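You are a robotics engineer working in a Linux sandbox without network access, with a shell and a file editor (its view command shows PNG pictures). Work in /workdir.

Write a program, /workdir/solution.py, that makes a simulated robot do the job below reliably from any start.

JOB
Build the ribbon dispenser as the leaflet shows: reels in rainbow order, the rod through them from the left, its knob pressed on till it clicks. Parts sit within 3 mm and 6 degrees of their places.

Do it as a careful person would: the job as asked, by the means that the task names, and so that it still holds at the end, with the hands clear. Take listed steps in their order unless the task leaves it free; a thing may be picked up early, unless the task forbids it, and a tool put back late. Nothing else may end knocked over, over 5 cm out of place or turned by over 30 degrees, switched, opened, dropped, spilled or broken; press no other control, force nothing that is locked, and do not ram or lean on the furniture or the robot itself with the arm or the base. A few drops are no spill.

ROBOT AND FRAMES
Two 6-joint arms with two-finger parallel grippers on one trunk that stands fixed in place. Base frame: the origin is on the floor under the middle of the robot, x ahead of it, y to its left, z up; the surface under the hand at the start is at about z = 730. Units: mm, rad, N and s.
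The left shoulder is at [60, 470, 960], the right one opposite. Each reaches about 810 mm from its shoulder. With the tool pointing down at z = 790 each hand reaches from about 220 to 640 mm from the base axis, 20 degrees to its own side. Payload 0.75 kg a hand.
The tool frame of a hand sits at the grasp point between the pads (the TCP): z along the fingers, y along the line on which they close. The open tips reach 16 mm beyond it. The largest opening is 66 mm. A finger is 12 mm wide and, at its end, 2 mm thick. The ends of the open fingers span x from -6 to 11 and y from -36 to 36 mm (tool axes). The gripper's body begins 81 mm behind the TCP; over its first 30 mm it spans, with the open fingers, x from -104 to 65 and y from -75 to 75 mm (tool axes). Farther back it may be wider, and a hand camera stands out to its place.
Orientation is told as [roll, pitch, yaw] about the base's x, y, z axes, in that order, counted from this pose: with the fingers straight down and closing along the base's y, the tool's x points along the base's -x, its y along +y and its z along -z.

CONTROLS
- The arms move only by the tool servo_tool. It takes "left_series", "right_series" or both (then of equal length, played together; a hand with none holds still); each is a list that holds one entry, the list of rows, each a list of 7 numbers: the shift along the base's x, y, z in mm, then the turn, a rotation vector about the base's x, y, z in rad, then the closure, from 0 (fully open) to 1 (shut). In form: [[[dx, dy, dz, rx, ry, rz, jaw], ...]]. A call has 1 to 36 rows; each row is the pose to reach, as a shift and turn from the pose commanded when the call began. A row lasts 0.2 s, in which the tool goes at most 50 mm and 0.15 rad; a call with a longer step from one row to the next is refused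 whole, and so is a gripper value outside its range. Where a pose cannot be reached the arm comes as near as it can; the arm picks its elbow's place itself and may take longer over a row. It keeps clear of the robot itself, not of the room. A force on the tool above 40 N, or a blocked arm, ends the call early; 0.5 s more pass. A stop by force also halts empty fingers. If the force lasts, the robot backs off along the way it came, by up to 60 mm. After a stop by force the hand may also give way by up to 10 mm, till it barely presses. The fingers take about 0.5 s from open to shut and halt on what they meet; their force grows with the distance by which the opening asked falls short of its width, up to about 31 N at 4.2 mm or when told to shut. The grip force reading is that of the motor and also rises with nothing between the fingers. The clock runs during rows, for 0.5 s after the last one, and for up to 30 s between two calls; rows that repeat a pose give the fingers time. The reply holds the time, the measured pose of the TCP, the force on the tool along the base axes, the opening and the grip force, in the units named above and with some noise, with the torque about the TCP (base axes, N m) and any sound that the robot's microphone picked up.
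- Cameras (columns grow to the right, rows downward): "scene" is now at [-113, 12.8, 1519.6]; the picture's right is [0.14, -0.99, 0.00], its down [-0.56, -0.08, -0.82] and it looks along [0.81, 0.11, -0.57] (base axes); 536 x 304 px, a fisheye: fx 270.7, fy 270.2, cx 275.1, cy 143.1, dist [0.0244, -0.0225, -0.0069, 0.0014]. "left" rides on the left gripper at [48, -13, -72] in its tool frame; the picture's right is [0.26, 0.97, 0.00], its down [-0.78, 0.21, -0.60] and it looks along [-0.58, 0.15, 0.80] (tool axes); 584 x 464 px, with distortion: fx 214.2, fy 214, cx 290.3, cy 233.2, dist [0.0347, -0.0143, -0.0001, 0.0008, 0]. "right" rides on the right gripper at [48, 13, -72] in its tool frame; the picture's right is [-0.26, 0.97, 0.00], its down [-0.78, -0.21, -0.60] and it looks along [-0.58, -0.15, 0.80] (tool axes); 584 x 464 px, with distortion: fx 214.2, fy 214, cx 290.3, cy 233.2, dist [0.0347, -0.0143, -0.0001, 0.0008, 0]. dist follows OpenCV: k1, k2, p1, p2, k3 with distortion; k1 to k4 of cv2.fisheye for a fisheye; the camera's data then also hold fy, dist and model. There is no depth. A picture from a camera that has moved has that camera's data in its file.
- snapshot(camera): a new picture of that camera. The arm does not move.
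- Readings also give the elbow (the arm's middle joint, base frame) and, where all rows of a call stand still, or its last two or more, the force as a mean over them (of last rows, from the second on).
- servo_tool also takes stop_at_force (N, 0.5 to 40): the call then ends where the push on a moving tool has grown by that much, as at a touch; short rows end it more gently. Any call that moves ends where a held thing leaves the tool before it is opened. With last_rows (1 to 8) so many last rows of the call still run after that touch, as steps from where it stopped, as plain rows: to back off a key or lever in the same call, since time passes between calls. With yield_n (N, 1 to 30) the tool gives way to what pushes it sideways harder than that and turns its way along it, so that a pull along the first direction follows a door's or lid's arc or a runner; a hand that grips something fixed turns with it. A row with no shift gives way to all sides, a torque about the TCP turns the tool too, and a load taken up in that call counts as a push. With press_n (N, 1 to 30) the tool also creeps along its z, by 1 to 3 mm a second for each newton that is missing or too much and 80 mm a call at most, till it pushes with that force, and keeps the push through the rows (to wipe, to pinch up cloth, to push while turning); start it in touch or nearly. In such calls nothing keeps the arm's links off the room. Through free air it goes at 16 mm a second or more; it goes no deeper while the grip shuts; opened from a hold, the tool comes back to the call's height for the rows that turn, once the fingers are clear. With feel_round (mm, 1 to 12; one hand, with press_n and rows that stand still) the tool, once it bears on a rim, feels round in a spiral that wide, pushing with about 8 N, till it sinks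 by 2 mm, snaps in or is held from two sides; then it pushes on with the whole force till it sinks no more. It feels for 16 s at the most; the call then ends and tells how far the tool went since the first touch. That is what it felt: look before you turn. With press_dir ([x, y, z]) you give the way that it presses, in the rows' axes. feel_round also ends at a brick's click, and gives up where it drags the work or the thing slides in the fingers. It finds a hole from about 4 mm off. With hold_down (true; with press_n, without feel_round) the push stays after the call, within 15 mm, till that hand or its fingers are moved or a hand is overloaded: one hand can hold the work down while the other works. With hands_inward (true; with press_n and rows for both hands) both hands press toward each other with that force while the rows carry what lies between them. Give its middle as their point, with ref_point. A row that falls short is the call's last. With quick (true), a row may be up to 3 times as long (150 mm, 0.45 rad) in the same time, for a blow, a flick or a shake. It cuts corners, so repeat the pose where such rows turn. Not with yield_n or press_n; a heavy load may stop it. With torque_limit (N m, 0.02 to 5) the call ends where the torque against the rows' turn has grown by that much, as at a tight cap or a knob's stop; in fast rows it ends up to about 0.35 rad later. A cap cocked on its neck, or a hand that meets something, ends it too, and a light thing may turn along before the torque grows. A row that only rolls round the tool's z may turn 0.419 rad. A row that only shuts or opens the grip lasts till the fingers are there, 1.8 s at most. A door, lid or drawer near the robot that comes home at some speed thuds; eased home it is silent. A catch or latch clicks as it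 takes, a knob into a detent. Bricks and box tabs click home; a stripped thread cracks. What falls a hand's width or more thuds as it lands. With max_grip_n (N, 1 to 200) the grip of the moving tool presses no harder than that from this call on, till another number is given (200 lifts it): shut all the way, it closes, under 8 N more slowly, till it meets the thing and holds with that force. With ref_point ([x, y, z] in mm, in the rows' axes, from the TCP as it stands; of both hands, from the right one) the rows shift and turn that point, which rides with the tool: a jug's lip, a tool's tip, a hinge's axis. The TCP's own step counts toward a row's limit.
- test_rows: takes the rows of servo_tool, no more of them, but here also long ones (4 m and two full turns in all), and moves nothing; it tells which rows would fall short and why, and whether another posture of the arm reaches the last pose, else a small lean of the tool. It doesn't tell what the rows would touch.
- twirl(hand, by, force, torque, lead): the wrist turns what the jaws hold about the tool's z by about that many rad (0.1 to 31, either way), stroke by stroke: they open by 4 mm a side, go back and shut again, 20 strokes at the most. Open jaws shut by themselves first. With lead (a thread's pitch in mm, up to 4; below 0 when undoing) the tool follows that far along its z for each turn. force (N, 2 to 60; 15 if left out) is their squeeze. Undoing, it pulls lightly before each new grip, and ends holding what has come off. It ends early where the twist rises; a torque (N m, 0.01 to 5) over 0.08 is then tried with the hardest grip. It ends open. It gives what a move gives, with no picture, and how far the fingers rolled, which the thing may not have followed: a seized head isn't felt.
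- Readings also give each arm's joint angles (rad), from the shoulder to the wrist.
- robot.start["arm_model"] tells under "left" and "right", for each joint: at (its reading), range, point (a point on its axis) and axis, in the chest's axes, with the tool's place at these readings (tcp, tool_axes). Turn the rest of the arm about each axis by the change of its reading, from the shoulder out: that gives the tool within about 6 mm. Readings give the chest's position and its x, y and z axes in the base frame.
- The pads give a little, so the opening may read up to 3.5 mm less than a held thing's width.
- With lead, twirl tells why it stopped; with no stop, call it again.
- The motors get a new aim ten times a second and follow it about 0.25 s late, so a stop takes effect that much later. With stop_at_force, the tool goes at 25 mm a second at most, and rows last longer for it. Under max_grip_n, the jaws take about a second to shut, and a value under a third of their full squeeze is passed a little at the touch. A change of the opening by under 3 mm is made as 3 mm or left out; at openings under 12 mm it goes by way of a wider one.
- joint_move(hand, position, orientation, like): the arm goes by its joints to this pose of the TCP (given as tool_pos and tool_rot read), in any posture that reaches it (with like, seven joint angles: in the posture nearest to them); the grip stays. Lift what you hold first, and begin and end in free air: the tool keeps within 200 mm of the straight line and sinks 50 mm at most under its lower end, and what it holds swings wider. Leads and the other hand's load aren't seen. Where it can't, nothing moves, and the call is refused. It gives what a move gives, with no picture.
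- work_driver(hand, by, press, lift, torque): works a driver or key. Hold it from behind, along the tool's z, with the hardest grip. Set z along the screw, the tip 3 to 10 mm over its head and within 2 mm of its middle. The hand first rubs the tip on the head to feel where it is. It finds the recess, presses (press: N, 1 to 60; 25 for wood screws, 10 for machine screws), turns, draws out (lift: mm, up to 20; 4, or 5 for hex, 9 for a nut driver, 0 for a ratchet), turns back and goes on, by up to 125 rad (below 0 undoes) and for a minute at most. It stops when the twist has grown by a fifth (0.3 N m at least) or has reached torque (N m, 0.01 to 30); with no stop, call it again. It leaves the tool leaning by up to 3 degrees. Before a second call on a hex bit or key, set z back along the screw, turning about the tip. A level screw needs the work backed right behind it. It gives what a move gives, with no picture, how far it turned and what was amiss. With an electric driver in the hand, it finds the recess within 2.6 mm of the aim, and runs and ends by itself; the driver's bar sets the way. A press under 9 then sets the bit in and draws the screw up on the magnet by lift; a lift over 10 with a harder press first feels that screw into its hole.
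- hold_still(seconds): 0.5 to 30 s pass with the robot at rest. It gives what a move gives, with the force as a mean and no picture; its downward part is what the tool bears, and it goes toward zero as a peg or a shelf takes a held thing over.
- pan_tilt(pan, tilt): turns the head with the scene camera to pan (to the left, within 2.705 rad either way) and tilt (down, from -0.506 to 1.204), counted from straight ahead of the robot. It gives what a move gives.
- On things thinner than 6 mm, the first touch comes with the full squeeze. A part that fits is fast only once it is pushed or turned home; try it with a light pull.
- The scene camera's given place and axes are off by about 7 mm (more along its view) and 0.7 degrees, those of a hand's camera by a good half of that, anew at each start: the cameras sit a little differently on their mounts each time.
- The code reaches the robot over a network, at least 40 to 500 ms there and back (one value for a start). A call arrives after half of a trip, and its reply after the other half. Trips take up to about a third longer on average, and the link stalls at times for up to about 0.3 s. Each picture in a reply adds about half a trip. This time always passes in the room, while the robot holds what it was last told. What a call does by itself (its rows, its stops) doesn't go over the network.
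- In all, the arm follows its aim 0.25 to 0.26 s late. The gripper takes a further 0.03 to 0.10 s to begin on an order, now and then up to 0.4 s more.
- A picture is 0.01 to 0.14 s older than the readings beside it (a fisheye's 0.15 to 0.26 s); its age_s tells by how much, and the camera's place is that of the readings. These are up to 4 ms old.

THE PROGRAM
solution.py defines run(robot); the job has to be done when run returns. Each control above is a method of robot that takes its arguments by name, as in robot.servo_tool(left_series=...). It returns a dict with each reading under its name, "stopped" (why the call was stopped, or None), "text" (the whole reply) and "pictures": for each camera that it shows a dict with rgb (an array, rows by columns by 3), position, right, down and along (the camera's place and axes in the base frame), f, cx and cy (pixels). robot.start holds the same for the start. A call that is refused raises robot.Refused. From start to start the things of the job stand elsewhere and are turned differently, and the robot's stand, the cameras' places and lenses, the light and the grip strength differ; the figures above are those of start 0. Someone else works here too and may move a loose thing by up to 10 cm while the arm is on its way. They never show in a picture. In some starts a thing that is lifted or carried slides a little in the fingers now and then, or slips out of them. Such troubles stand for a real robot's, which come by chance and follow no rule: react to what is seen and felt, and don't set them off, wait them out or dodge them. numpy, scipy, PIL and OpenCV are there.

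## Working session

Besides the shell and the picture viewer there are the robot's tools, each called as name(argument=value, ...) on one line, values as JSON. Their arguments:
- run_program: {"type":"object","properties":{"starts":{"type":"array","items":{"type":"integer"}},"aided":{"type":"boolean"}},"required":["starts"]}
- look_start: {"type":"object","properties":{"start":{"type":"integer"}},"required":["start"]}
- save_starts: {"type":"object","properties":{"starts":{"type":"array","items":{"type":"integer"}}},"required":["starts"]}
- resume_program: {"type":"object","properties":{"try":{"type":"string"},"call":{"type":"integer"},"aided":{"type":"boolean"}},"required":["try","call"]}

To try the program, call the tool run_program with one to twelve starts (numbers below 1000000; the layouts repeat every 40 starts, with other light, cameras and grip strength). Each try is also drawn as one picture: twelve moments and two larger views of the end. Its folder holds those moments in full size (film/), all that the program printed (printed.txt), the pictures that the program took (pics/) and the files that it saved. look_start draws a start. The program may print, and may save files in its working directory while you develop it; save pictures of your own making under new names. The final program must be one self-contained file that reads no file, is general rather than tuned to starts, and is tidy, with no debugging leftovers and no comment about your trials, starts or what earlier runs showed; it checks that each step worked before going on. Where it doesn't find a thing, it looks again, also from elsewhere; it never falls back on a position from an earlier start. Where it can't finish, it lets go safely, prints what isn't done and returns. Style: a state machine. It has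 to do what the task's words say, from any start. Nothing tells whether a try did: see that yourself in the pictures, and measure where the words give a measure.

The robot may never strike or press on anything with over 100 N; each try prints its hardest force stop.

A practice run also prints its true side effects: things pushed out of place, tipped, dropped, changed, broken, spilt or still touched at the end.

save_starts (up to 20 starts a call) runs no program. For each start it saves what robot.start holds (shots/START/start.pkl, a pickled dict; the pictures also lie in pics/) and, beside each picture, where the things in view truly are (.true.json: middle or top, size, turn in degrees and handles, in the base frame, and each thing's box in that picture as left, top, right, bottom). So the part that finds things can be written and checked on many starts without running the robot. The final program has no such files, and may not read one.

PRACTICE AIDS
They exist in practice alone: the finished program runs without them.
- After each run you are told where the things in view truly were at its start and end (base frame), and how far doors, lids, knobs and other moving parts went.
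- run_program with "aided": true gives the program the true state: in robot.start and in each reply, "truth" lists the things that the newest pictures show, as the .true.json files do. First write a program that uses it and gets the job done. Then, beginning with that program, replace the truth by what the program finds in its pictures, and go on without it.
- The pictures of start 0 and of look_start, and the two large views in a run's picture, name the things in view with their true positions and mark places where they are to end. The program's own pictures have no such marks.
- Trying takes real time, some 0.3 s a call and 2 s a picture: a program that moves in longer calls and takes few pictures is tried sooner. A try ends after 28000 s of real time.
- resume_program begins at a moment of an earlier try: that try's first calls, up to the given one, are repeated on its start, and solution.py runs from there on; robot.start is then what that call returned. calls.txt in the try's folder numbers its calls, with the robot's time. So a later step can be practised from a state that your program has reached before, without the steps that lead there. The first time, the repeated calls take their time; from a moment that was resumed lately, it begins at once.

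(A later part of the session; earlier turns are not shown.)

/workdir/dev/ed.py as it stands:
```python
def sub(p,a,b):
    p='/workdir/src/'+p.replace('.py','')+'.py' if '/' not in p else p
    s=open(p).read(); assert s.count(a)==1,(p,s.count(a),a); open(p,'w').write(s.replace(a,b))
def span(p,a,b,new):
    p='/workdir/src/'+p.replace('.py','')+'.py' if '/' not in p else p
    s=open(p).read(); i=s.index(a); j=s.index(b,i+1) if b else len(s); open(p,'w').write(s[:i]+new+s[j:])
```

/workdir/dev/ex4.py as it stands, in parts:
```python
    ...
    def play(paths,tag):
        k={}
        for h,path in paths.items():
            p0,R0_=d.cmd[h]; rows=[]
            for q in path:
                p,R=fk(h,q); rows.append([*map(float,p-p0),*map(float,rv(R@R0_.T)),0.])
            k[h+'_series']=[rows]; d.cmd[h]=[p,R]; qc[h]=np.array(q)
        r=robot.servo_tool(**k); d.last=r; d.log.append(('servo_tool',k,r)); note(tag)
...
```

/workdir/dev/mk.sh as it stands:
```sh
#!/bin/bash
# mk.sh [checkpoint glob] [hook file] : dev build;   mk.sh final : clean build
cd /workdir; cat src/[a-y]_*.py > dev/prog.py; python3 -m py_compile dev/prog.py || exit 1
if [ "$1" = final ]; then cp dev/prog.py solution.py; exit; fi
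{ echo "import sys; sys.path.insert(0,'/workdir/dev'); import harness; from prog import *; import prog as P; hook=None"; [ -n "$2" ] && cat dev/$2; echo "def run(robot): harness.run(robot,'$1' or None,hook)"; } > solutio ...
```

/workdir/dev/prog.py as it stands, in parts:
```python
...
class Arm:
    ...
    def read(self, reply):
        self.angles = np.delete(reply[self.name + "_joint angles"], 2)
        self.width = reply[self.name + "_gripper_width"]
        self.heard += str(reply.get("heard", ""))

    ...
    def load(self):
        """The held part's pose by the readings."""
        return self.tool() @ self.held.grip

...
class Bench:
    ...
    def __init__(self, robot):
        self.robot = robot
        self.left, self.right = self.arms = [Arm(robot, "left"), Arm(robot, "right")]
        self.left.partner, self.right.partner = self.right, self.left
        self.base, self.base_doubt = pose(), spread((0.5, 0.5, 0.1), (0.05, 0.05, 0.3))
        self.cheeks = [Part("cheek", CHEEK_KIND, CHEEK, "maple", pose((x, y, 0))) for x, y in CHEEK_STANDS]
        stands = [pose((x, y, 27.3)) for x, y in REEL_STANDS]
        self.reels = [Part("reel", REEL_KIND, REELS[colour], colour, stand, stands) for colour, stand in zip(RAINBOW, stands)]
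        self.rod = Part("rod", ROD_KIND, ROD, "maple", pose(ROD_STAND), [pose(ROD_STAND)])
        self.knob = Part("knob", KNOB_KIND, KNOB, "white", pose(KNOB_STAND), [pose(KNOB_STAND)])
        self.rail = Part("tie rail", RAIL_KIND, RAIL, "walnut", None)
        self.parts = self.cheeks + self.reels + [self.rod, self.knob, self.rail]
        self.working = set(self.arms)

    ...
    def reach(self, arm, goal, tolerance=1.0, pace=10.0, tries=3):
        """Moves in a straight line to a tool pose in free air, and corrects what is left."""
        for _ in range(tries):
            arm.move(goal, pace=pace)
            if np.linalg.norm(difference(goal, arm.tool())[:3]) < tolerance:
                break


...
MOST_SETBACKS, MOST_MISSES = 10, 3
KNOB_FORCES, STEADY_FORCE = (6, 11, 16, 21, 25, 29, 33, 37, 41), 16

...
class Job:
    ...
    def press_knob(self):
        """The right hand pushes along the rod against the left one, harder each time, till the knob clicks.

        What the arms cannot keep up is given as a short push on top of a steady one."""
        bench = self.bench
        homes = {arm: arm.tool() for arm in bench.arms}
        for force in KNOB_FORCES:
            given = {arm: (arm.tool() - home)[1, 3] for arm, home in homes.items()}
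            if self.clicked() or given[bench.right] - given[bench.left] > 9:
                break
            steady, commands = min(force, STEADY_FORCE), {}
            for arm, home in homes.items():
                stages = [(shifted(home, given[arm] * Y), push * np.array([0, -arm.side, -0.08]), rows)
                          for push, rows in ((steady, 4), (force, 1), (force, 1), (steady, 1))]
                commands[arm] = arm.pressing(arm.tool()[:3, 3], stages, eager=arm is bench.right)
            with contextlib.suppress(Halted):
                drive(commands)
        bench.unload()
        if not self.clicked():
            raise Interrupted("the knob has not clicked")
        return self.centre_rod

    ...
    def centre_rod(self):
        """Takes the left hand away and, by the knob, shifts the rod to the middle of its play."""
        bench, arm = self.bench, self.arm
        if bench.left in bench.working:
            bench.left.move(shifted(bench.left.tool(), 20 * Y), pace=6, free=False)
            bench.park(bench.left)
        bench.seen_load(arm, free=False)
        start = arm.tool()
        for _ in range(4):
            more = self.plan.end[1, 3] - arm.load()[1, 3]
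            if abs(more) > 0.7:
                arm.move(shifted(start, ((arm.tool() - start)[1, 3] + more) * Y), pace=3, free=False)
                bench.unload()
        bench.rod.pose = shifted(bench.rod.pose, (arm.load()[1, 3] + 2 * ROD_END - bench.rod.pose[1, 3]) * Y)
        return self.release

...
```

```bash
cd /workdir/dev; cat > u.py <<'E'
from ed import *
sub('h_job',"(6, 11, 16, 21, 25, 29, 33, 37, 41), 16","(6, 11, 16, 21, 25, 29, 33, 37, 41, 45), 16")
sub('h_job',"((steady, 4), (force, 1), (force, 1), (steady, 1))","((steady, 4), (steady, 3), (force, 1), (force, 1), (steady, 1))")
E
PYTHONPATH=. python3 u.py; cd ..; awk '$1>=398 && $1<=404 || $1>=419' runs/047_start60/trace.txt | grep -v "colour\|    fit REEL\|fit CHEEK\|inspect\|plan" | awk '{if($3=="fit"&&$1==p&&c++>1)next; if($1!=p)c=0; p=$1; print}' | cut -c1-150 | head -120
```

```text
398 1048   cam 1.01 0/1 [-0.1  0.  -0.1  0.  -0.  -0. ] s0 0.2s
398 1048     fit BASE 587 0.67 [ 0.  -0.1  0.1 -0.  -0.  -0. ] sd [0.1 0.1 0.2 0.1 0.3 0.1]
398 1048     fit ROD 28 0.52 [-0.7 -0.4 -0.9  0.3  0.   0.1] sd [1.1 0.4 0.9 1.2 0.  0.9]
398 1048 STATE choose knob
398 1048 STATE prepare tie rail
398 1048 STATE take tie rail
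399 1056   move r 21 at [-149.7  -43.2   68. ] err [ 0.1  0.7  1.   0.3 -0.1 -0. ] F [ 4  6 -2]
400 1056   cam 1.00 0/1 [ 0.5  0.4 -0.  -0.1  0.1  0. ] s1 0.1s
400 1056     fit RAIL 156 0.70 [-0.3 -0.4 -0.6 -1.8  2.7  0. ] sd [0.1 0.4 0.8 0.5 0.7 0.1]
400 1056     fit RAIL 145 0.66 [-0.   0.5 -0.3 -1.7  2.6 -0.2] sd [0.1 0.4 0.6 0.5 0.7 0.1]
400 1056 spot tie rail True 1 [-126.3  -91.3    4.4] [-0.5  0.9 -0. ]
401 1060   move r 8 at [-141.9  -58.1   20.5] err [ 0.3  0.9  0.7  0.1 -0.4  0. ] F [-1 -2  2]
402 1060   cam 0.85 0/11 [ 0.4  0.2  0.3 -0.   0.2 -0. ] s1 1.6s
402 1060     fit RAIL 1 0.00 [ 0.   0.  -0.  -0.1 -0.   0. ] sd [0.8 0.8 0.3 1.3 1.4 0.8]
402 1060 PRINT the tie rail is not between the fingers
402 1060 STATE recover tie rail
404 1065   jaw r 51.6 51.6
419 1117   jaw r 0 20.9
420 1117   cam 0.93 0/11 [ 0.4  0.2  0.2 -0.   0.3 -0. ] s1 2.2s
420 1117     fit RAIL 97 0.59 [ 0.8  0.2  0.1 -0.5  0.9  0.3] sd [0.1 0.1 0.3 0.3 0.6 0.1]
421 1122   move r 7 at [-127.7   29.6   53.9] err [ 0.8 -0.7 -1.8 -0.2  0.1 -0.1] F [ 1  1 -3]
421 1122 STATE review_grip tie rail
422 1122   cam 1.00 0/1 [ 0.2  0.1  0.2 -0.1  0.1 -0. ] s0 0.2s
422 1122     fit RAIL 96 0.59 [-0.1  0.3 -0.3 -0.5  0.3  0.2] sd [0.1 0.1 0.3 0.6 0.2 0.2]
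422 1122     fit RAIL 100 0.62 [-0.   0.4 -0.6 -0.6  0.4  0.3] sd [0.1 0.1 0.4 0.7 0.2 0.2]
422 1122 STATE fit_rail tie rail
424 1133   move r 42 at [ -0.3 -36.8 128. ] err [ 2.7 -1.5  4.8  0.2 -0.7 -0.3] F [1 2 0]
425 1133   cam 0.99 0/1 [-0.2 -1.7 -0.  -0.1 -0.1 -0.2] s4 0.2s
425 1133     fit BASE 93 0.54 [ 0.1  0.1 -0.1 -0.   0.1 -0. ] sd [0.2 0.1 0.3 0.2 0.5 0.1]
425 1133     fit RAIL 85 0.57 [ 0.   0.1 -0.2 -0.3  0.2  0.1] sd [0.1 0.1 0.3 0.6 0.2 0.1]
426 1137   move r 7 at [  0.7 -35.2 109.9] err [-0.7 -0.4 -2.6 -0.1  0.1  0.2] F [-5 -2  1]
426 1137     aim short -2.6 beside 0.8 trim [ 0.5  0.3  0.   0.  -0.  -0.1]
427 1137   cam 1.00 0/1 [-1.3 -0.2  0.3 -0.  -0.1 -0. ] s2 0.2s
427 1137     fit RAIL 68 0.52 [ 0.1 -0.1  0.1 -0.5 -0.2  0. ] sd [0.1 0.1 0.3 0.7 0.2 0.2]
427 1137     fit RAIL 70 0.53 [ 0.4  0.1 -0.8 -0.7  0.2  0.1] sd [0.1 0.1 0.4 0.8 0.2 0.2]
428 1140   move r 5 at [  0.4 -36.4 101.3] err [-0.7 -2.  -3.6 -0.4  0.2  0.2] F [-4 -2  1]
428 1140     aim short -3.9 beside 1.9 trim [ 0.7  1.4  0.   0.3 -0.1 -0.1]
429 1140   cam 1.02 0/1 [-1.1 -0.2  0.2  0.1 -0.2 -0. ] s1 0.2s
429 1140     fit RAIL 77 0.57 [-0.  -0.2  0.   0.3 -0.3 -0.1] sd [0.1 0.1 0.3 0.7 0.2 0.2]
429 1140     fit RAIL 79 0.59 [-0.1 -0.3  0.3  0.7 -0.6 -0.2] sd [0.1 0.1 0.4 0.8 0.2 0.2]
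429 1140 STATE level_rail tie rail
430 1143   move r 4 at [  1.  -35.9 103.8] err [ 0.3 -2.  -1.4 -0.1 -0.1 -0.2] F [-8 -5  0]
430 1143     aim short -1.5 beside 2.2 trim [-0.3  1.2  0.   0.   0.   0.1]
431 1145   move r 4 at [  1.2 -34.8 103.7] err [ 0.7 -2.1 -1.5 -0.1  0.2  0.1] F [-8 -5  0]
431 1145     aim short -1.5 beside 0.9 trim [-0.5  1.7  0.   0.1 -0.1 -0. ]
432 1146   move r 4 at [  0.9 -33.6 102.6] err [ 0.8 -1.4 -2.6  0.   0.3 -0.4] F [-7 -4 -1]
432 1146     aim short -2.6 beside 1.0 trim [-0.7  1.5  0.   0.  -0.2  0.2]
433 1148   move r 4 at [  0.8 -33.5 103.5] err [ 0.8 -1.1 -1.7 -0.  -0.  -0.2] F [-5 -3  0]
433 1148     aim short -1.7 beside 0.4 trim [-0.8  1.3  0.   0.  -0.1  0.2]
434 1148   cam 0.99 0/1 [-1.3 -0.2  0.1  0.  -0.1 -0. ] s2 0.2s
434 1148     fit RAIL 65 0.51 [ 0.  -0.1  0.2  0.4  0.2 -0. ] sd [0.1 0.1 0.3 0.7 0.2 0.2]
434 1148     fit RAIL 74 0.55 [ 0.1 -0.1  0.7  0.7  0.1 -0.1] sd [0.1 0.1 0.5 0.7 0.2 0.2]
435 1152   move r 6 at [ -2.2 -31.9 101.8] err [-0.6  1.  -0.2 -0.1  0.1  0.4] F [-7 -6  0]
435 1152     aim short -0.5 beside 4.1 trim [ 1.   0.4  0.   0.1 -0.1 -0.2]
436 1152   cam 1.02 0/1 [ 1.5 -2.9 -0.5  0.  -0.1 -0.3] s8 0.2s
436 1152     fit RAIL 42 0.35 [-0.  -0.   0.5  0.1 -0.6  0.1] sd [0.1 0.2 0.4 1.  0.2 0.2]
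436 1152     fit RAIL 89 0.63 [-0.3 -0.  -1.7 -0.1 -2.2  0.1] sd [0.1 0.1 0.4 0.7 0.2 0.1]
437 1154   move r 4 at [ -1.4 -35.8 101.1] err [-0.9 -1.7 -4.1 -0.5  0.1  0. ] F [4 2 1]
437 1154     aim short -4.7 beside 3.0 trim [ 2.1  1.9  0.   0.3 -0.1 -0.1]
438 1156   move r 5 at [ -0.5 -33.7 102.7] err [-0.2 -0.3 -2.2 -0.3  0.1  0.1] F [-8 -5  0]
438 1156     aim short -2.8 beside 1.2 trim [ 2.5  2.   0.   0.3 -0.1 -0.1]
439 1158   move r 4 at [ -2.  -34.8 100.9] err [-1.7 -1.4 -4.  -0.5  0.6  0.2] F [ 0 -1  1]
439 1158     aim short -4.7 beside 3.2 trim [ 2.5  2.5  0.   0.4 -0.4 -0.2]
440 1160   move r 5 at [  2.9 -33.4 107.7] err [ 2.4 -0.9  2.8  0.2 -0.4 -0.3] F [7 3 9]
440 1160     aim short 2.5 beside 3.5 trim [0.8 2.3 0.  0.1 0.1 0.1]
441 1160   cam 1.01 0/1 [ 0.4 -1.2 -0.   0.  -0.1 -0.1] s2 0.2s
441 1160     fit RAIL 36 0.27 [ 0.1  0.   0.1  0.2 -0.  -0.2] sd [0.1 0.1 0.4 0.7 0.3 0.2]
441 1160     fit RAIL 78 0.56 [ 0.5  0.1  1.3 -1.6  3.7  0.5] sd [0.1 0.1 0.4 0.9 0.2 0.2]
442 1164   move r 9 at [  4.  -29.9 107.7] err [ 2.5  1.3  6.6  0.5 -0.6 -0.2] F [-8 -5  5]
442 1164     aim short 6.9 beside 5.4 trim [0.8 2.3 0.  0.1 0.1 0.1]
443 1164   cam 1.03 0/1 [-1.2  0.2  0.1  0.1 -0.1  0. ] s1 0.2s
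443 1164     fit RAIL 69 0.47 [-0.1  0.2 -0.4 -0.8  0.4  0. ] sd [0.1 0.1 0.4 0.8 0.2 0.2]
443 1164     fit RAIL 92 0.60 [ 0.3  0.1  0.4 -1.   1.4  0.3] sd [0.1 0.1 0.4 0.8 0.2 0.2]
444 1168   move r 8 at [  3.  -30.4 106.7] err [ 1.8  0.8  2.1  0.1 -0.2 -0. ] F [-7 -4  2]
444 1168     aim short 2.2 beside 4.0 trim [-0.8  0.5  0.  -0.   0.2  0. ]
445 1170   move r 4 at [  2.5 -34.6 106.4] err [ 2.8 -1.6  1.9  0.1 -0.2 -0.1] F [-7 -4  2]
445 1170     aim short 2.0 beside 2.5 trim [-2.1  1.1  0.  -0.1  0.2  0.1]
446 1171   move r 4 at [ -0.7 -33.5 105.7] err [ 0.9 -1.1  1.1 -0.1 -0.3  0.1] F [-6 -4  2]
446 1171     aim short 1.0 beside 1.4 trim [-1.4  1.1  0.   0.   0.2 -0. ]
447 1173   move r 4 at [ -0.8 -31.7 106.2] err [0.2 0.7 1.6 0.1 0.  0.2] F [-7 -4  3]
447 1173     aim short 1.7 beside 2.4 trim [-0.6 -0.   0.  -0.1  0.1 -0.1]
448 1173   cam 0.96 0/1 [-0.5  0.3 -0.2  0.1 -0.1  0. ] s1 0.1s
448 1173     fit RAIL 33 0.25 [-0.1  0.1  0.2  0.  -0.  -0.1] sd [0.1 0.2 0.4 0.9 0.3 0.2]
448 1173     fit RAIL 62 0.52 [ 0.3  0.5 -0.3  0.1  2.5 -0.3] sd [0.1 0.2 0.4 0.8 0.2 0.3]
449 1177   move r 9 at [  0.3 -31.5 106.6] err [ 0.7  2.1  6.   0.8 -0.4 -0.1] F [-7 -4  6]
449 1177     aim short 6.5 beside 2.4 trim [-0.6 -0.   0.  -0.1  0.1 -0.1]
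450 1177   cam 1.01 0/1 [-0.8  0.3  0.   0.1 -0.2  0. ] s1 0.2s
450 1177     fit RAIL 68 0.46 [-0.1  0.2 -0.3  0.4  0.4 -0.3] sd [0.1 0.1 0.4 0.8 0.2 0.3]
450 1177     fit RAIL 82 0.56 [ 0.1 -0.   0.4  0.1  1.2  0. ] sd [0.1 0.1 0.4 0.8 0.2 0.3]
451 1180   move r 7 at [  0.4 -35.3 105.8] err [ 0.8  1.2  1.8  0.1 -0.2 -0. ] F [-5 -4  3]
451 1180     aim short 1.9 beside 1.2 trim [-0.8 -0.7  0.  -0.1  0.1 -0. ]
452 1182   move r 3 at [  0.  -35.3 105.8] err [ 0.5  1.8  1.8  0.2 -0.3  0.1] F [-3 -2  3]
452 1182     aim short 1.9 beside 1.2 trim [-0.6 -1.4  0.  -0.1  0.2 -0.1]
453 1183   move r 3 at [  0.5 -37.4 105.4] err [ 0.8  0.4  1.4 -0.1 -0.4  0.1] F [-6 -3  3]
453 1183     aim short 1.4 beside 1.0 trim [-0.8 -0.8  0.   0.   0.3 -0.1]
454 1185   move r 4 at [ -0.2 -38.9 102. ] err [ 0.3 -1.7 -1.8  0.1  0.2  0. ] F [-7 -4  0]
454 1185     aim short -1.8 beside 2.5 trim [-0.5  0.7  0.  -0.  -0.  -0. ]
455 1185   cam 1.02 0/1 [-0.7  0.5  0.   0.  -0.2  0. ] s1 0.1s
455 1185     fit RAIL 30 0.22 [ 0.1 -0.1 -0.2  0.4  0.1 -0.3] sd [0.1 0.2 0.5 0.9 0.2 0.3]
455 1185     fit RAIL 63 0.46 [ 0.3  0.6  0.7 -0.5  3.1 -0.3] sd [0.1 0.2 0.5 0.9 0.2 0.4]
456 1192   move r 11 at [ -0.7 -36.6  98.2] err [-0.7 -0.3 -2.2 -0.1  0.1 -0.1] F [-6 -4  0]
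456 1192     aim short -2.2 beside 1.2 trim [ 0.3  0.5  0.   0.  -0.1  0. ]
457 1192   cam 1.02 0/1 [-0.4  0.1 -0.1  0.1 -0.1 -0. ] s0 0.1s
457 1192     fit RAIL 79 0.56 [-0.  -0.1  0.1  0.   0.   0. ] sd [0.1 0.1 0.3 0.7 0.1 0.3]
457 1192     fit RAIL 80 0.56 [-0.  -0.1  0.1  0.   0.   0. ] sd [0.1 0.1 0.4 0.7 0.1 0.3]
458 1195   press r err [ 0.2  0.4 -0.4  0.2  0.1 -0.3] want [-0. -0. -3.] F [-5 -3  6]
459 1195   cam 1.03 0/1 [-0.3  0.1  0.   0.1 -0.1 -0. ] s0 0.1s
459 1195     fit RAIL 79 0.56 [-0.1  0.1 -0.1  0.1 -0.1 -0.2] sd [0.1 0.1 0.3 0.6 0.1 0.3]
459 1195     fit RAIL 81 0.57 [-0.2  0.2 -0.2  0.1 -0.2 -0.3] sd [0.1 0.1 0.4 0.7 0.1 0.3]
459 1195 STATE release tie rail
461 1199   jaw r 38 37.9
462 1202   move r 9 at [  0.6 -56.1 142.1] err [-0.2 -1.4 -2.3 -0.2  0.1 -0. ] F [ 6  3 -1]
462 1202 STATE check tie rail
463 1202   cam 1.05 0/1 [-0.1  0.4  0.3  0.  -0.1  0. ] s0 0.1s
463 1202     fit RAIL 121 0.64 [ 0.4 -0.4  0.1 -0.1 -0.7 -0.2] sd [0.1 0.4 0.6 0.3 0.9 0.1]
463 1202 STATE choose tie rail
464 1209   move r 27 at [-54.7 -71.6 114.9] err [-1.1 -0.1 -0.6  0.  -0.  -0.1] F [1 1 1]
465 1209   cam 1.17 0/1 [ 0.1  0.5 -0.2  0.   0.  -0. ] s0 0.2s
466 1212   move r 10 at [-68.   11.6  97.6] err [-1.  -1.8 -2.8 -0.6  0.3  0.2] F [-5 -5  1]
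467 1212   cam 1.09 0/1 [-0.  -0.  -0.1  0.  -0.  -0. ] s0 0.2s
```

```bash
cd /workdir; f(){ awk -v a=$2 -v b=$3 '$1>=a && $1<=b' runs/047_start$1/trace.txt | grep -v "colour\|inspect\|plan" | awk '{if($3=="fit"&&$1==p&&c++>1)next; if($1!=p)c=0; p=$1; print}' | cut -c1-130; }; f 53 84 116; echo; f 60 88 97
```

```text
 84  257   move l 32 at [-18.5  75.7  80.8] err [-1.2 -0.8 -1.9  0.1 -0.1 -0.2] F [ 0 -2  1]
 85  257   cam 1.05 0/1 [-0.2 -0.3 -0.2  0.   0.1  0.1] s0 0.3s
 85  257     fit BASE 241 0.65 [ 0.   0.   0.   0.  -0.1 -0.1] sd [0.1 0.1 0.1 0.1 0.1 0.1]
 85  257     fit CHEEK 49 0.62 [-0.  -0.  -0.  -0.1 -0.1 -0.1] sd [0.5 0.1 0.3 0.2 0.6 0.3]
 86  262   move l 13 at [-22.   75.5  68.6] err [-1.3 -1.9 -1.7 -0.3  0.5  0. ] F [-2  5  0]
 87  262   cam 1.06 0/1 [-0.2 -0.4  0.   0.  -0.   0.1] s0 0.4s
 87  262     fit CHEEK 51 0.59 [-0.   0.  -0.1 -0.  -0.1 -0.1] sd [0.4 0.1 0.3 0.2 0.7 0.3]
 87  262     fit CHEEK 52 0.60 [-0.3  0.1 -0.1 -0.1 -0.5 -0.2] sd [0.5 0.2 0.4 0.2 0.8 0.3]
 88  264   move l 2 at [-21.2  75.1  72. ] err [-0.9 -1.5  1.7 -0.3  0.2  0.3] F [  4 -10  -3]
 89  265   move l 2 at [-20.6  75.4  72.4] err [-0.3 -1.2  2.  -0.3 -0.1 -0.2] F [  3 -11  -3]
 90  267   move l 2 at [-20.2  75.   70.3] err [ 0.1 -1.6 -0.  -0.1 -0.1 -0.1] F [-2  4  1]
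 91  272   press l err [-2.8 -3.4 12.5  0.3 -1.  -1. ] want [ 0.  0. -3.] F [-10  14  16]
 92  272   cam 1.04 0/1 [-0.8  0.3 -0.2  0.  -0.1 -0.1] s1 0.1s
 92  272     fit CHEEK 38 0.52 [ 0.   0.1 -0.3 -0.1 -0.   0.2] sd [0.4 0.2 0.3 0.2 0.7 0.3]
 92  272     fit CHEEK 43 0.59 [-0.1  0.3 -0.7 -0.7 -0.5  0.5] sd [0.5 0.3 0.4 0.3 1.  0.4]
 92  272 PRINT the cheek has not gone into its slot
 92  272 STATE recover cheek
 93  275 STATE withdraw cheek
 94  277   move l 4 at [-15.4  76.6  84. ] err [ 1.  -0.4  1.9 -0.1 -0.2 -0.1] F [ 2 -4 -2]
 94  277 STATE review_grip cheek
 95  277   cam 1.07 0/1 [-0.5  0.7 -0.5 -0.  -0.2 -0. ] s1 0.2s
 95  277     fit CHEEK 48 0.59 [ 0.1  0.1 -0.   0.   0.5 -0.2] sd [0.5 0.2 0.3 0.2 0.9 0.3]
 95  277     fit CHEEK 48 0.60 [-0.1  0.1  0.3  0.1  1.3 -0.3] sd [0.5 0.2 0.4 0.2 0.8 0.3]
 95  277 STATE seat_cheek cheek
 96  279   move l 2 at [-16.2  76.   85.3] err [ 0.6 -0.9  3.3 -0.2  0.   0.1] F [ 0  0 -1]
 97  279   cam 1.05 0/1 [-0.5  0.6 -0.3 -0.1 -0.2 -0.1] s1 0.1s
 97  279     fit BASE 270 0.62 [ 0.  -0.2  0.1 -0.  -0.1 -0.1] sd [0.1 0.1 0.1 0.1 0.1 0.1]
 97  279     fit CHEEK 46 0.59 [-0.   0.  -0.1  0.   0.1 -0. ] sd [0.5 0.2 0.3 0.2 0.7 0.3]
 98  284   move l 13 at [-20.8  74.8  69.8] err [-1.4 -0.5  0.3 -0.1  0.1  0.2] F [-3  9  1]
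 99  284   cam 1.07 0/1 [-0.2  0.2 -0.4 -0.  -0.1 -0. ] s0 0.1s
 99  284     fit CHEEK 49 0.58 [-0.1  0.  -0.1 -0.  -0.1 -0.1] sd [0.4 0.1 0.3 0.2 0.8 0.3]
 99  284     fit CHEEK 49 0.57 [-0.2 -0.  -0.4 -0.1 -0.9 -0.2] sd [0.5 0.2 0.3 0.2 1.  0.3]
100  286   move l 2 at [-17.8  74.1  72.9] err [ 1.4 -0.9  3.8  0.1 -0.1 -0.3] F [-1  1  0]
101  288   move l 3 at [-18.5  76.5  66.9] err [ 0.7  1.5 -2.2  0.1 -0.1  0.5] F [ 0 -3 -1]
102  289   move l 2 at [-18.   75.4  71.2] err [ 1.2  0.4  2.1  0.  -0.1  0.3] F [ 0  0 -3]
103  295   press l err [-3.4 -3.  11.7  0.4 -0.9 -0.7] want [ 0.  0. -3.] F [-9 11 18]
104  295   cam 1.07 0/1 [-0.7  0.2 -0.3 -0.  -0.1 -0. ] s0 0.1s
104  295     fit CHEEK 43 0.58 [ 0.2  0.  -0.4 -0.1  0.3  0.1] sd [0.4 0.2 0.3 0.2 0.7 0.3]
104  295     fit CHEEK 47 0.64 [ 0.4  0.  -0.8 -0.2  0.4  0.1] sd [0.5 0.2 0.3 0.3 0.8 0.4]
104  295 PRINT the cheek has not gone into its slot
104  295 STATE recover cheek
105  298 STATE withdraw cheek
106  300   move l 5 at [-16.3  77.1  82.8] err [ 0.4  0.2  1.4 -0.2 -0.4  0.1] F [ 0  0 -2]
106  300 STATE review_grip cheek
107  300   cam 1.08 0/1 [-0.3  0.6 -0.5 -0.  -0.1 -0.1] s1 0.1s
107  300     fit CHEEK 49 0.58 [-0.1  0.  -0.2  0.   0.1 -0.1] sd [0.4 0.2 0.3 0.2 0.6 0.3]
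107  300     fit CHEEK 50 0.61 [-0.5  0.1  0.   0.  -0.  -0.1] sd [0.4 0.2 0.3 0.2 0.7 0.3]
107  300 STATE seat_cheek cheek
108  302   move l 2 at [-16.   77.   80.5] err [ 0.7  0.2 -0.7 -0.1 -0.2  0.5] F [-3  8  0]
109  302   cam 1.07 0/1 [-0.3  0.4 -0.2 -0.  -0.1 -0.1] s1 0.3s
109  302     fit BASE 235 0.65 [ 0.1 -0.1  0.   0.  -0.2 -0. ] sd [0.2 0.1 0.2 0.1 0.1 0.1]
109  302     fit CHEEK 52 0.61 [-0.1  0.  -0.   0.   0.1 -0.1] sd [0.4 0.1 0.3 0.2 0.6 0.3]
110  306   move l 13 at [-19.4  74.   69.7] err [-0.2 -0.6 -0.2  0.  -0.   0.2] F [0 1 0]
111  306   cam 1.08 0/1 [-0.3  0.3 -0.3 -0.1 -0.1 -0.1] s0 0.2s
111  306     fit CHEEK 48 0.55 [ 0.  -0.   0.   0.   0.1 -0.1] sd [0.3 0.1 0.3 0.2 0.6 0.3]
111  306     fit CHEEK 49 0.58 [ 0.1  0.   0.1  0.1  0.6 -0.4] sd [0.4 0.2 0.4 0.2 1.  0.3]
112  309   move l 2 at [-18.6  74.   72.8] err [ 0.4  0.   2.7 -0.1 -0.2  0.2] F [ 3 -9 -2]
113  310   move l 3 at [-18.6  73.8  72.8] err [ 0.4 -0.2  2.7 -0.1 -0.2  0.2] F [-1  2  0]
114  312   move l 3 at [-19.1  75.   70.2] err [-0.1  1.   0.1  0.1 -0.1  0.3] F [-1  2 -1]
115  318   press l err [-1.   0.9 -1.2  0.2 -0.2 -0.3] want [ 0.  0. -3.] F [-3  7  4]
116  318   cam 0.98 0/1 [ 0.3 -0.5  0.5 -0.   0.1  0.1] s1 0.3s
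116  318     fit CHEEK 41 0.52 [-0.1 -0.  -0.1  0.2 -0.1 -0.1] sd [0.4 0.2 0.3 0.2 0.6 0.3]
116  318     fit CHEEK 40 0.53 [-0.  -0.1 -0.2  0.2  0.2 -0.2] sd [0.7 0.3 0.4 0.3 1.1 0.4]
116  318 STATE release cheek

 88  281   cam 1.06 0/1 [ 0.1 -0.4 -0.4  0.1  0.   0. ] s0 0.4s
 88  281     fit BASE 163 0.63 [-0.   0.1  0.  -0.  -0.  -0.1] sd [0.2 0.1 0.1 0.1 0.1 0.1]
 88  281     fit CHEEK 45 0.58 [-0.1  0.1  0.1 -0.1 -0.  -0. ] sd [0.3 0.1 0.4 0.2 0.7 0.3]
 89  285   move l 12 at [-21.   71.4  76.8] err [ 0.3 -0.2 -0.7 -0.3  0.2  0.2] F [-3  4  1]
 90  285   cam 1.02 0/1 [ 0.   0.3 -0.1 -0.  -0.  -0. ] s0 0.2s
 90  285     fit CHEEK 52 0.66 [ 0.   0.  -0.  -0.1 -0.   0.1] sd [0.3 0.1 0.4 0.2 0.7 0.3]
 90  285     fit CHEEK 54 0.70 [-0.4  0.3  2.1 -0.  -0.7  0.2] sd [0.4 0.2 0.5 0.3 0.8 0.3]
 91  288   move l 4 at [-20.6  72.8  73.4] err [ 0.3  1.7 -4.5  0.3  0.4 -0. ] F [  5 -10  -4]
 92  289   move l 3 at [-19.4  72.1  78.3] err [ 1.6  1.   0.4  0.2 -0.   0.1] F [ 0  2 -3]
 93  291   move l 5 at [-20.3  70.4  80.2] err [ 0.6 -0.7  2.3  0.   0.1  0. ] F [ 3 -5 -2]
 94  297   press l err [ -2.5 -15.5  16.6  -1.1  -1.9  -1.5] want [ 0.  0. -3.] F [-2  2 12]
 95  297   cam 1.02 0/1 [-0.  -0.3  0.6  0.  -0.1  0.1] s0 0.4s
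 95  297     fit CHEEK 29 0.44 [-0.1 -0.1  0.2 -0.1  0.4 -0.2] sd [0.4 0.2 0.4 0.3 0.7 0.3]
 95  297     fit CHEEK 39 0.59 [-1.5 -0.3  1.3  0.  -1.6 -1.3] sd [0.7 0.2 0.5 0.3 1.2 0.4]
 95  297 PRINT the cheek has not gone into its slot
 95  297 STATE recover cheek
 96  300 STATE withdraw cheek
 97  302   move l 10 at [-21.8  74.7  84.5] err [ 0.2 -1.2  0.8 -0.1 -0.1 -0.1] F [ 2 -4 -3]
 97  302 STATE review_grip cheek
```

```bash
cd /workdir; dev/mk.sh final; awk 'length>125{print FILENAME":"FNR": "length}' src/*.py; python3 - <<'E'
import ast,re,collections
s=open('/workdir/solution.py').read(); t=ast.parse(s)
loads=collections.Counter(); defs=set()
for n in ast.walk(t):
    if isinstance(n,ast.Name): (loads.update([n.id]) if isinstance(n.ctx,ast.Load) else defs.add(n.id))
    elif isinstance(n,ast.Attribute): (loads.update([n.attr]) if isinstance(n.ctx,ast.Load) else defs.add(n.attr))
    elif isinstance(n,(ast.FunctionDef,ast.ClassDef)): defs.add(n.name)
    elif isinstance(n,ast.alias): defs.add(n.asname or n.name)
print('unused',[d for d in defs if not loads[d]])
for f in ast.walk(t):
    if isinstance(f,ast.FunctionDef):
        L={n.id for n in ast.walk(f) if isinstance(n,ast.Name) and isinstance(n.ctx,ast.Load)}
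        S={n.id for n in ast.walk(f) if isinstance(n,ast.Name) and not isinstance(n.ctx,ast.Load)}|{a.arg for a in f.args.args}
        u=S-L-{'_','self'}
        if u: print(f.name,u)
E
grep -n "#" solution.py | grep -v -- "-----"; grep -n -i "open(\|pickle\|truth\|debug\|trial\|say(" solution.py
```

```text
src/d_search.py:149: 130
src/f_parts.py:231: 129
src/g_bench.py:15: 126
src/h_job.py:373: 126
unused ['__init__', '_']
1179:FACE_GRASPS = [Grasp((-15, 0, 39), Y, lean, 6, 10, 0) for lean in leans(60)]  # beside the bore, in which a pad can catch
1206:                 for lean in (40, 50)]  # a corner of the shut fingertips just under the middle of the rod's head
```

```bash
cd /workdir; sed -n 95,185p src/b_model.py; sed -n 1,75p src/d_search.py
```

```text
        self.highs = np.array([p.corners.max(0) for p in pieces])
        self.middle = (self.lows.min(0) + self.highs.max(0)) / 2
        self.colours = np.array([COLOURS[p.colour] for p in pieces], float)


REEL_STANDS = [(x, y) for x in (-25, 75) for y in (-180, -240, -300)]
CHEEK_STANDS = [(75, 230), (75, 310)]
ROD_STAND = (-96, 346, 17)
KNOB_STAND = (-130, -230.6, 11)
SIGNS = (-1, 1)


def board_shape():
    pieces = [block(MAT[:2], MAT[2:], (-6, 0), "mat", step=5)]
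    for a, b in itertools.product(SIGNS, SIGNS):
        pieces.append(block((a * 24.5, a * 50.5), (b * 95.5, b * 103.5), (0, 7.8), "maple"))
        pieces.append(block((a * 42.5, a * 50.5), (b * 77.5, b * 95.5), (0, 7.8), "maple"))
        for x, y in CHEEK_STANDS:
            pieces.append(block((x + a * 14, x + a * 24), (y + b * 5.6, y + b * 11.6), (0, 10), "maple"))
    for a in SIGNS:
        for y in (200, 300):
            x = ROD_STAND[0]
            pieces.append(block((x + a * 6, x + a * 12.3), (y - 5, y + 5), (0, 17), "maple"))
        x, y = KNOB_STAND[0], KNOB_STAND[1] - 9.5
        pieces.append(block((x + a * 8.5, x + a * 12.5), (y - 12, y + 12), (0, 2.8), "maple"))
        for x, y in REEL_STANDS:
            wedge = [(x + a * u, z) for u, z in ((9, 0), (25.5, 0), (25.5, 13), (21.5, 13))]
            pieces.append(prism(wedge, 1, (y - 13, y + 13), "maple"))
            pieces.append(block((x - 11, x + 11), (y + a * 10.2, y + a * 13), (0, 12), "maple"))
    return Shape(pieces)


def base_shape():
    pieces = [prism(rounded(42, 95, 7), 2, (0, BASE_TOP), "walnut"),
              block((-39, -30), (-30, 30), (BASE_TOP, 16.7), "label")]
    for a in SIGNS:
        pieces.append(block((-18.4, 18.4), (a * 71.1, a * 81.9), (15.9, BASE_TOP + 0.02), "hollow"))
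        wedge = [(a * x, z) for x, z in ((12, 16), (25.4, 16), (25.4, 29), (21.3, 29), (12, 18))]
        pieces.append(prism(wedge, 1, (-69, 69), "walnut"))
    for y in (np.arange(7) - 3) * POCKET_PITCH:
        fin = [(y - 1.5, 16), (y + 1.5, 16), (y - 1.5, 30), (y + 1.5, 30), (y - 0.3, 32), (y + 0.3, 32)]
        pieces.append(prism(fin, 0, (-17, 17), "walnut", traced=False))
    return Shape(pieces)


def cheek_shape():
    """Origin in the middle of the tab's end."""
    top = CHEEK_TOP - 6
    outline = [(-27, TAB_DEPTH), (27, TAB_DEPTH)] + arc(21, top, 6, 0) + arc(-21, top, 6, 1)
    return Shape([prism(outline, 1, (-5, 5), "maple"),
                  block((-18, 18), (-5, 5), (0, TAB_DEPTH), "maple"),
                  lathe([(CHEEK_TOP, 3), (PEG_TIP - 1.2, 3), (PEG_TIP, 2)], 2, "brass", sides=16),
                  disc(5.02, 5.6, 1, "hollow", (0, BORE_HEIGHT), 16)])


def reel_shape(colour):
    flanges = [lathe([(a * 7.5, 25), (a * 9, 25)], 1, "white", sides=48) for a in SIGNS]
    return Shape(flanges + [disc(7.5, 23.8, 1, colour, sides=36), disc(9.02, 22, 1, colour, sides=36),
                            disc(9.04, 13, 1, "white"), disc(9.06, 8.3, 1, "bore")])


def rod_shape():
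    """Origin under the head; the shaft runs along -y."""
    shaft = [(0, 5), (1.5 - SHAFT_LENGTH, 5), (-SHAFT_LENGTH, 3.8)]
    return Shape([lathe(shaft, 1, "maple"), lathe([(0, 9), (2, 11), (14, 11), (HEAD_LENGTH, 7)], 1, "walnut")])


def knob_shape():
    """Origin in the mouth of its hole, which faces +y."""
    return Shape([lathe([(0, 8), (-3, 11), (-15, 11), (-KNOB_LENGTH, 7)], 1, "white"),
                  lathe([(0.02, 5.2), (-1, 5.2)], 1, "bore", sides=16)])


def rail_shape():
    holes = [disc(5.02, 3.4, 2, "hollow", (0, a * CHEEK_Y), 16) for a in SIGNS]
    return Shape([prism(rounded(11, 88, 5), 2, (-5, 5), "walnut")] + holes)


def finger_shape(side):
    """One finger in the tool's axes, with its tip's inner face at y = 0."""
    sections = [(16.3, -2.2, 7.8, 0, 2.5), (-38, -21.5, 20, 5, 18), (-52, -25.5, 22, 6, 25), (-60, -22, 20, 6.5, 25)]
    blade = [(x, side * y, z) for z, *r in sections for x in r[:2] for y in r[2:]]
    return Shape([Piece(blade, "black", traced=False),
                  block((-20, 18), (side * 6.5, side * 25), (-82, -60), "black", traced=False)])


BOARD, BASE, CHEEK, ROD, KNOB, RAIL = (board_shape(), base_shape(), cheek_shape(), rod_shape(),
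                                       knob_shape(), rail_shape())
FIXTURES = Shape(BOARD.pieces[1:])
REELS = {colour: reel_shape(colour) for colour in RAINBOW}
FINGERS = {side: finger_shape(side) for side in SIGNS}


# ---------------------------------------------------------------- searching

POOR_SHARE, FAIR_SHARE, SURE_SHARE = 0.3, 0.45, 0.52
GOOD_COLOUR = 0.45
LEAST_MATCH, FAIR_MATCH, SURE_MATCH = 0.64, 0.8, 0.93
BOARD_SLIDE = spread((8, 8, 0), (0, 0, 1))
RASTER = np.moveaxis(np.mgrid[-290:291:2, -230:231:2], 0, -1).astype(float)
WORK_AREA = Shape([block((MAT[0] - 30, MAT[1] + 100), (MAT[2] - 55, MAT[3] + 50), (-7, -6), "white", traced=False)])


def softened(view, sigma):
    """A copy of the view with a blurred picture."""
    result = copy.copy(view)
    result.rgb = cv2.GaussianBlur(view.rgb, (0, 0), sigma)
    return result


def correlation(a, b, valid):
    count = valid.sum(-1, keepdims=True) + 1e-9
    a, b = ((v - (v * valid).sum(-1, keepdims=True) / count) * valid for v in (a, b))
    return (a * b).sum(-1) / np.sqrt((a * a).sum(-1) * (b * b).sum(-1) + 1e-9)


def match_board(view, camera, bodies, shifts, yaws, grain):
    """Slides the kit's pattern of colour and light over the picture; gives the best camera pose and its match."""
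    eye = camera[:3, 3]
    ground = np.array(list(itertools.product(np.arange(MAT[0] - 30, MAT[1] + 31, grain),
                                             np.arange(MAT[2] - 30, MAT[3] + 31, grain), [-6.0])))
    rays = unit(ground - eye)
    distance, which, colour, _ = cast(eye, rays, bodies)
    points = np.where(which[:, None] < 0, ground, eye + rays * np.nan_to_num(distance, posinf=0)[:, None])
    mat, table = (colour == COLOURS["mat"]).all(1), which < 0
    chroma = np.minimum(np.linalg.norm(tint(colour), axis=1), 0.8) * ~table
    soft = softened(view, 0.4 * grain * view.f / np.linalg.norm(eye))
    results = []
    for yaw, group in itertools.product(yaws, np.array_split(shifts, len(shifts) // 200 + 1)):
        soft.pose = turned_about(camera, eye, yaw * Z)
        spots, depth = soft.project(points - group[:, None])
        seen = soft.sample(spots)
        valid = soft.shows(spots, depth) & (seen.max(2) > 45)
        hues, ground_seen = tint(seen), (valid & mat)[..., None]
        hues -= (hues * ground_seen).sum(1, keepdims=True) / (ground_seen.sum(1, keepdims=True) + 1e-9)
        scores = (0.75 * correlation(np.minimum(np.linalg.norm(hues, axis=2), 0.6), chroma, valid & ~table)
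                  + 0.25 * correlation(np.log(seen.mean(2) + 8), table, valid & (mat | table)))
        scores *= np.minimum(valid.mean(1) / 0.4, 1)
        results.append((scores.max(), shifted(soft.pose, group[scores.argmax()])))
    return max(results, key=lambda result: result[0])[::-1]


def lattice(half_x, half_y, step):
    return np.array(list(itertools.product(np.arange(-half_x, half_x + 0.1, step),
                                           np.arange(-half_y, half_y + 0.1, step), [0.0])))


def find_board(view, bodies):
    """The board's rough pose in the robot's frame from a head picture, and how well it matches."""
    camera = shifted(view.given, -np.array([450, 0, TABLE_HEIGHT + 6]))
    camera, _ = match_board(view, camera, bodies, lattice(180, 288, 18), [0], 16)
    camera, match = match_board(view, camera, bodies, lattice(18, 18, 6), np.radians([-8, -4, 0, 4, 8]), 10)
    return view.given @ inverse(camera), match


def image_doubt(view, camera, covariance):
    """How many pixels the kit may lie from where it is expected."""
    shift, angle = np.sqrt(np.trace(covariance[:3, :3])), np.sqrt(np.trace(covariance[3:, 3:]))
    return view.f * (shift / max(camera[2, 3], 80) + angle)


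def locate(view, bodies, prior, covariance):
    """Finds the view's pose, from ever wider starts while the match is in doubt; tells whether it is found."""
    draws, fits = np.random.default_rng(0), [(0, 0, prior, covariance)]

    def best():
```

```bash
cd /workdir; sed -n 145,151p src/d_search.py; sed -n 229,232p src/f_parts.py; sed -n 373p src/h_job.py
```

```text
        for operation, size in ((cv2.MORPH_OPEN, 2), (cv2.MORPH_CLOSE, 5), (cv2.MORPH_OPEN, 3)):
            patches = cv2.morphologyEx(patches, operation, np.ones((size, size), np.uint8))
        labels = cv2.connectedComponents(patches)[1].ravel() * valid
        largest = [labels == label for label in np.argsort(-np.bincount(labels)[1:])[:3] + 1]
        self.clues = [np.r_[self.eye, unit(rays[patch].sum(0)), np.median(self.reach[patch])] for patch in largest if patch.any()]

    def support(self, points, normals, coloured):
    """The best arm and grasp to take a part from one station to another."""
    candidates = [(grasp.cost + source.options(arm, grasp)[0][0] + target.options(arm, grasp)[0][0], arm, grasp)
                  for arm, grasp in itertools.product(arms, grasps) if source.options(arm, grasp) and target.options(arm, grasp)]
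    plan = Plan(bound)
        fits = [fit_body(ROD, sights, start, rod.doubt(start, (0.7, 2, 0.5), (0.2, 0.2, 0.3)), (7, 4, 2)) for start in starts]
```

```bash
cd /workdir/dev; cat > u.py <<'E'
from ed import *
sub('d_search',"np.median(self.reach[patch])] for patch in largest if patch.any()]","np.median(self.reach[patch])]\n                      for patch in largest if patch.any()]")
sub('f_parts',"itertools.product(arms, grasps) if source.options","itertools.product(arms, grasps)\n                  if source.options")
sub('h_job',"(7, 4, 2)) for start in starts]","(7, 4, 2))\n                for start in starts]")
sub('g_bench',"colour, stand, stands) for colour, stand in","colour, stand, stands)\n                      for colour, stand in")
sub('h_job',"shifts the rod to the middle of its play.","shifts the rod to just past the middle of its play.")
sub('h_job',"more = self.plan.end[1, 3] - arm.load()[1, 3]","more = self.plan.end[1, 3] - 0.4 - arm.load()[1, 3]")
E
PYTHONPATH=. python3 u.py; ./mk.sh final; cd ..; md5sum solution.py; cp solution.py dev/solution_052.py; rm -rf src_046; cp -r src src_052; find runs -path '*047_start*' -name '*.pkl' -not -path '*047_start60*' -delete
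```

```text
866eb079ba379f2e5fcd006e8b8b35b9  solution.py
```

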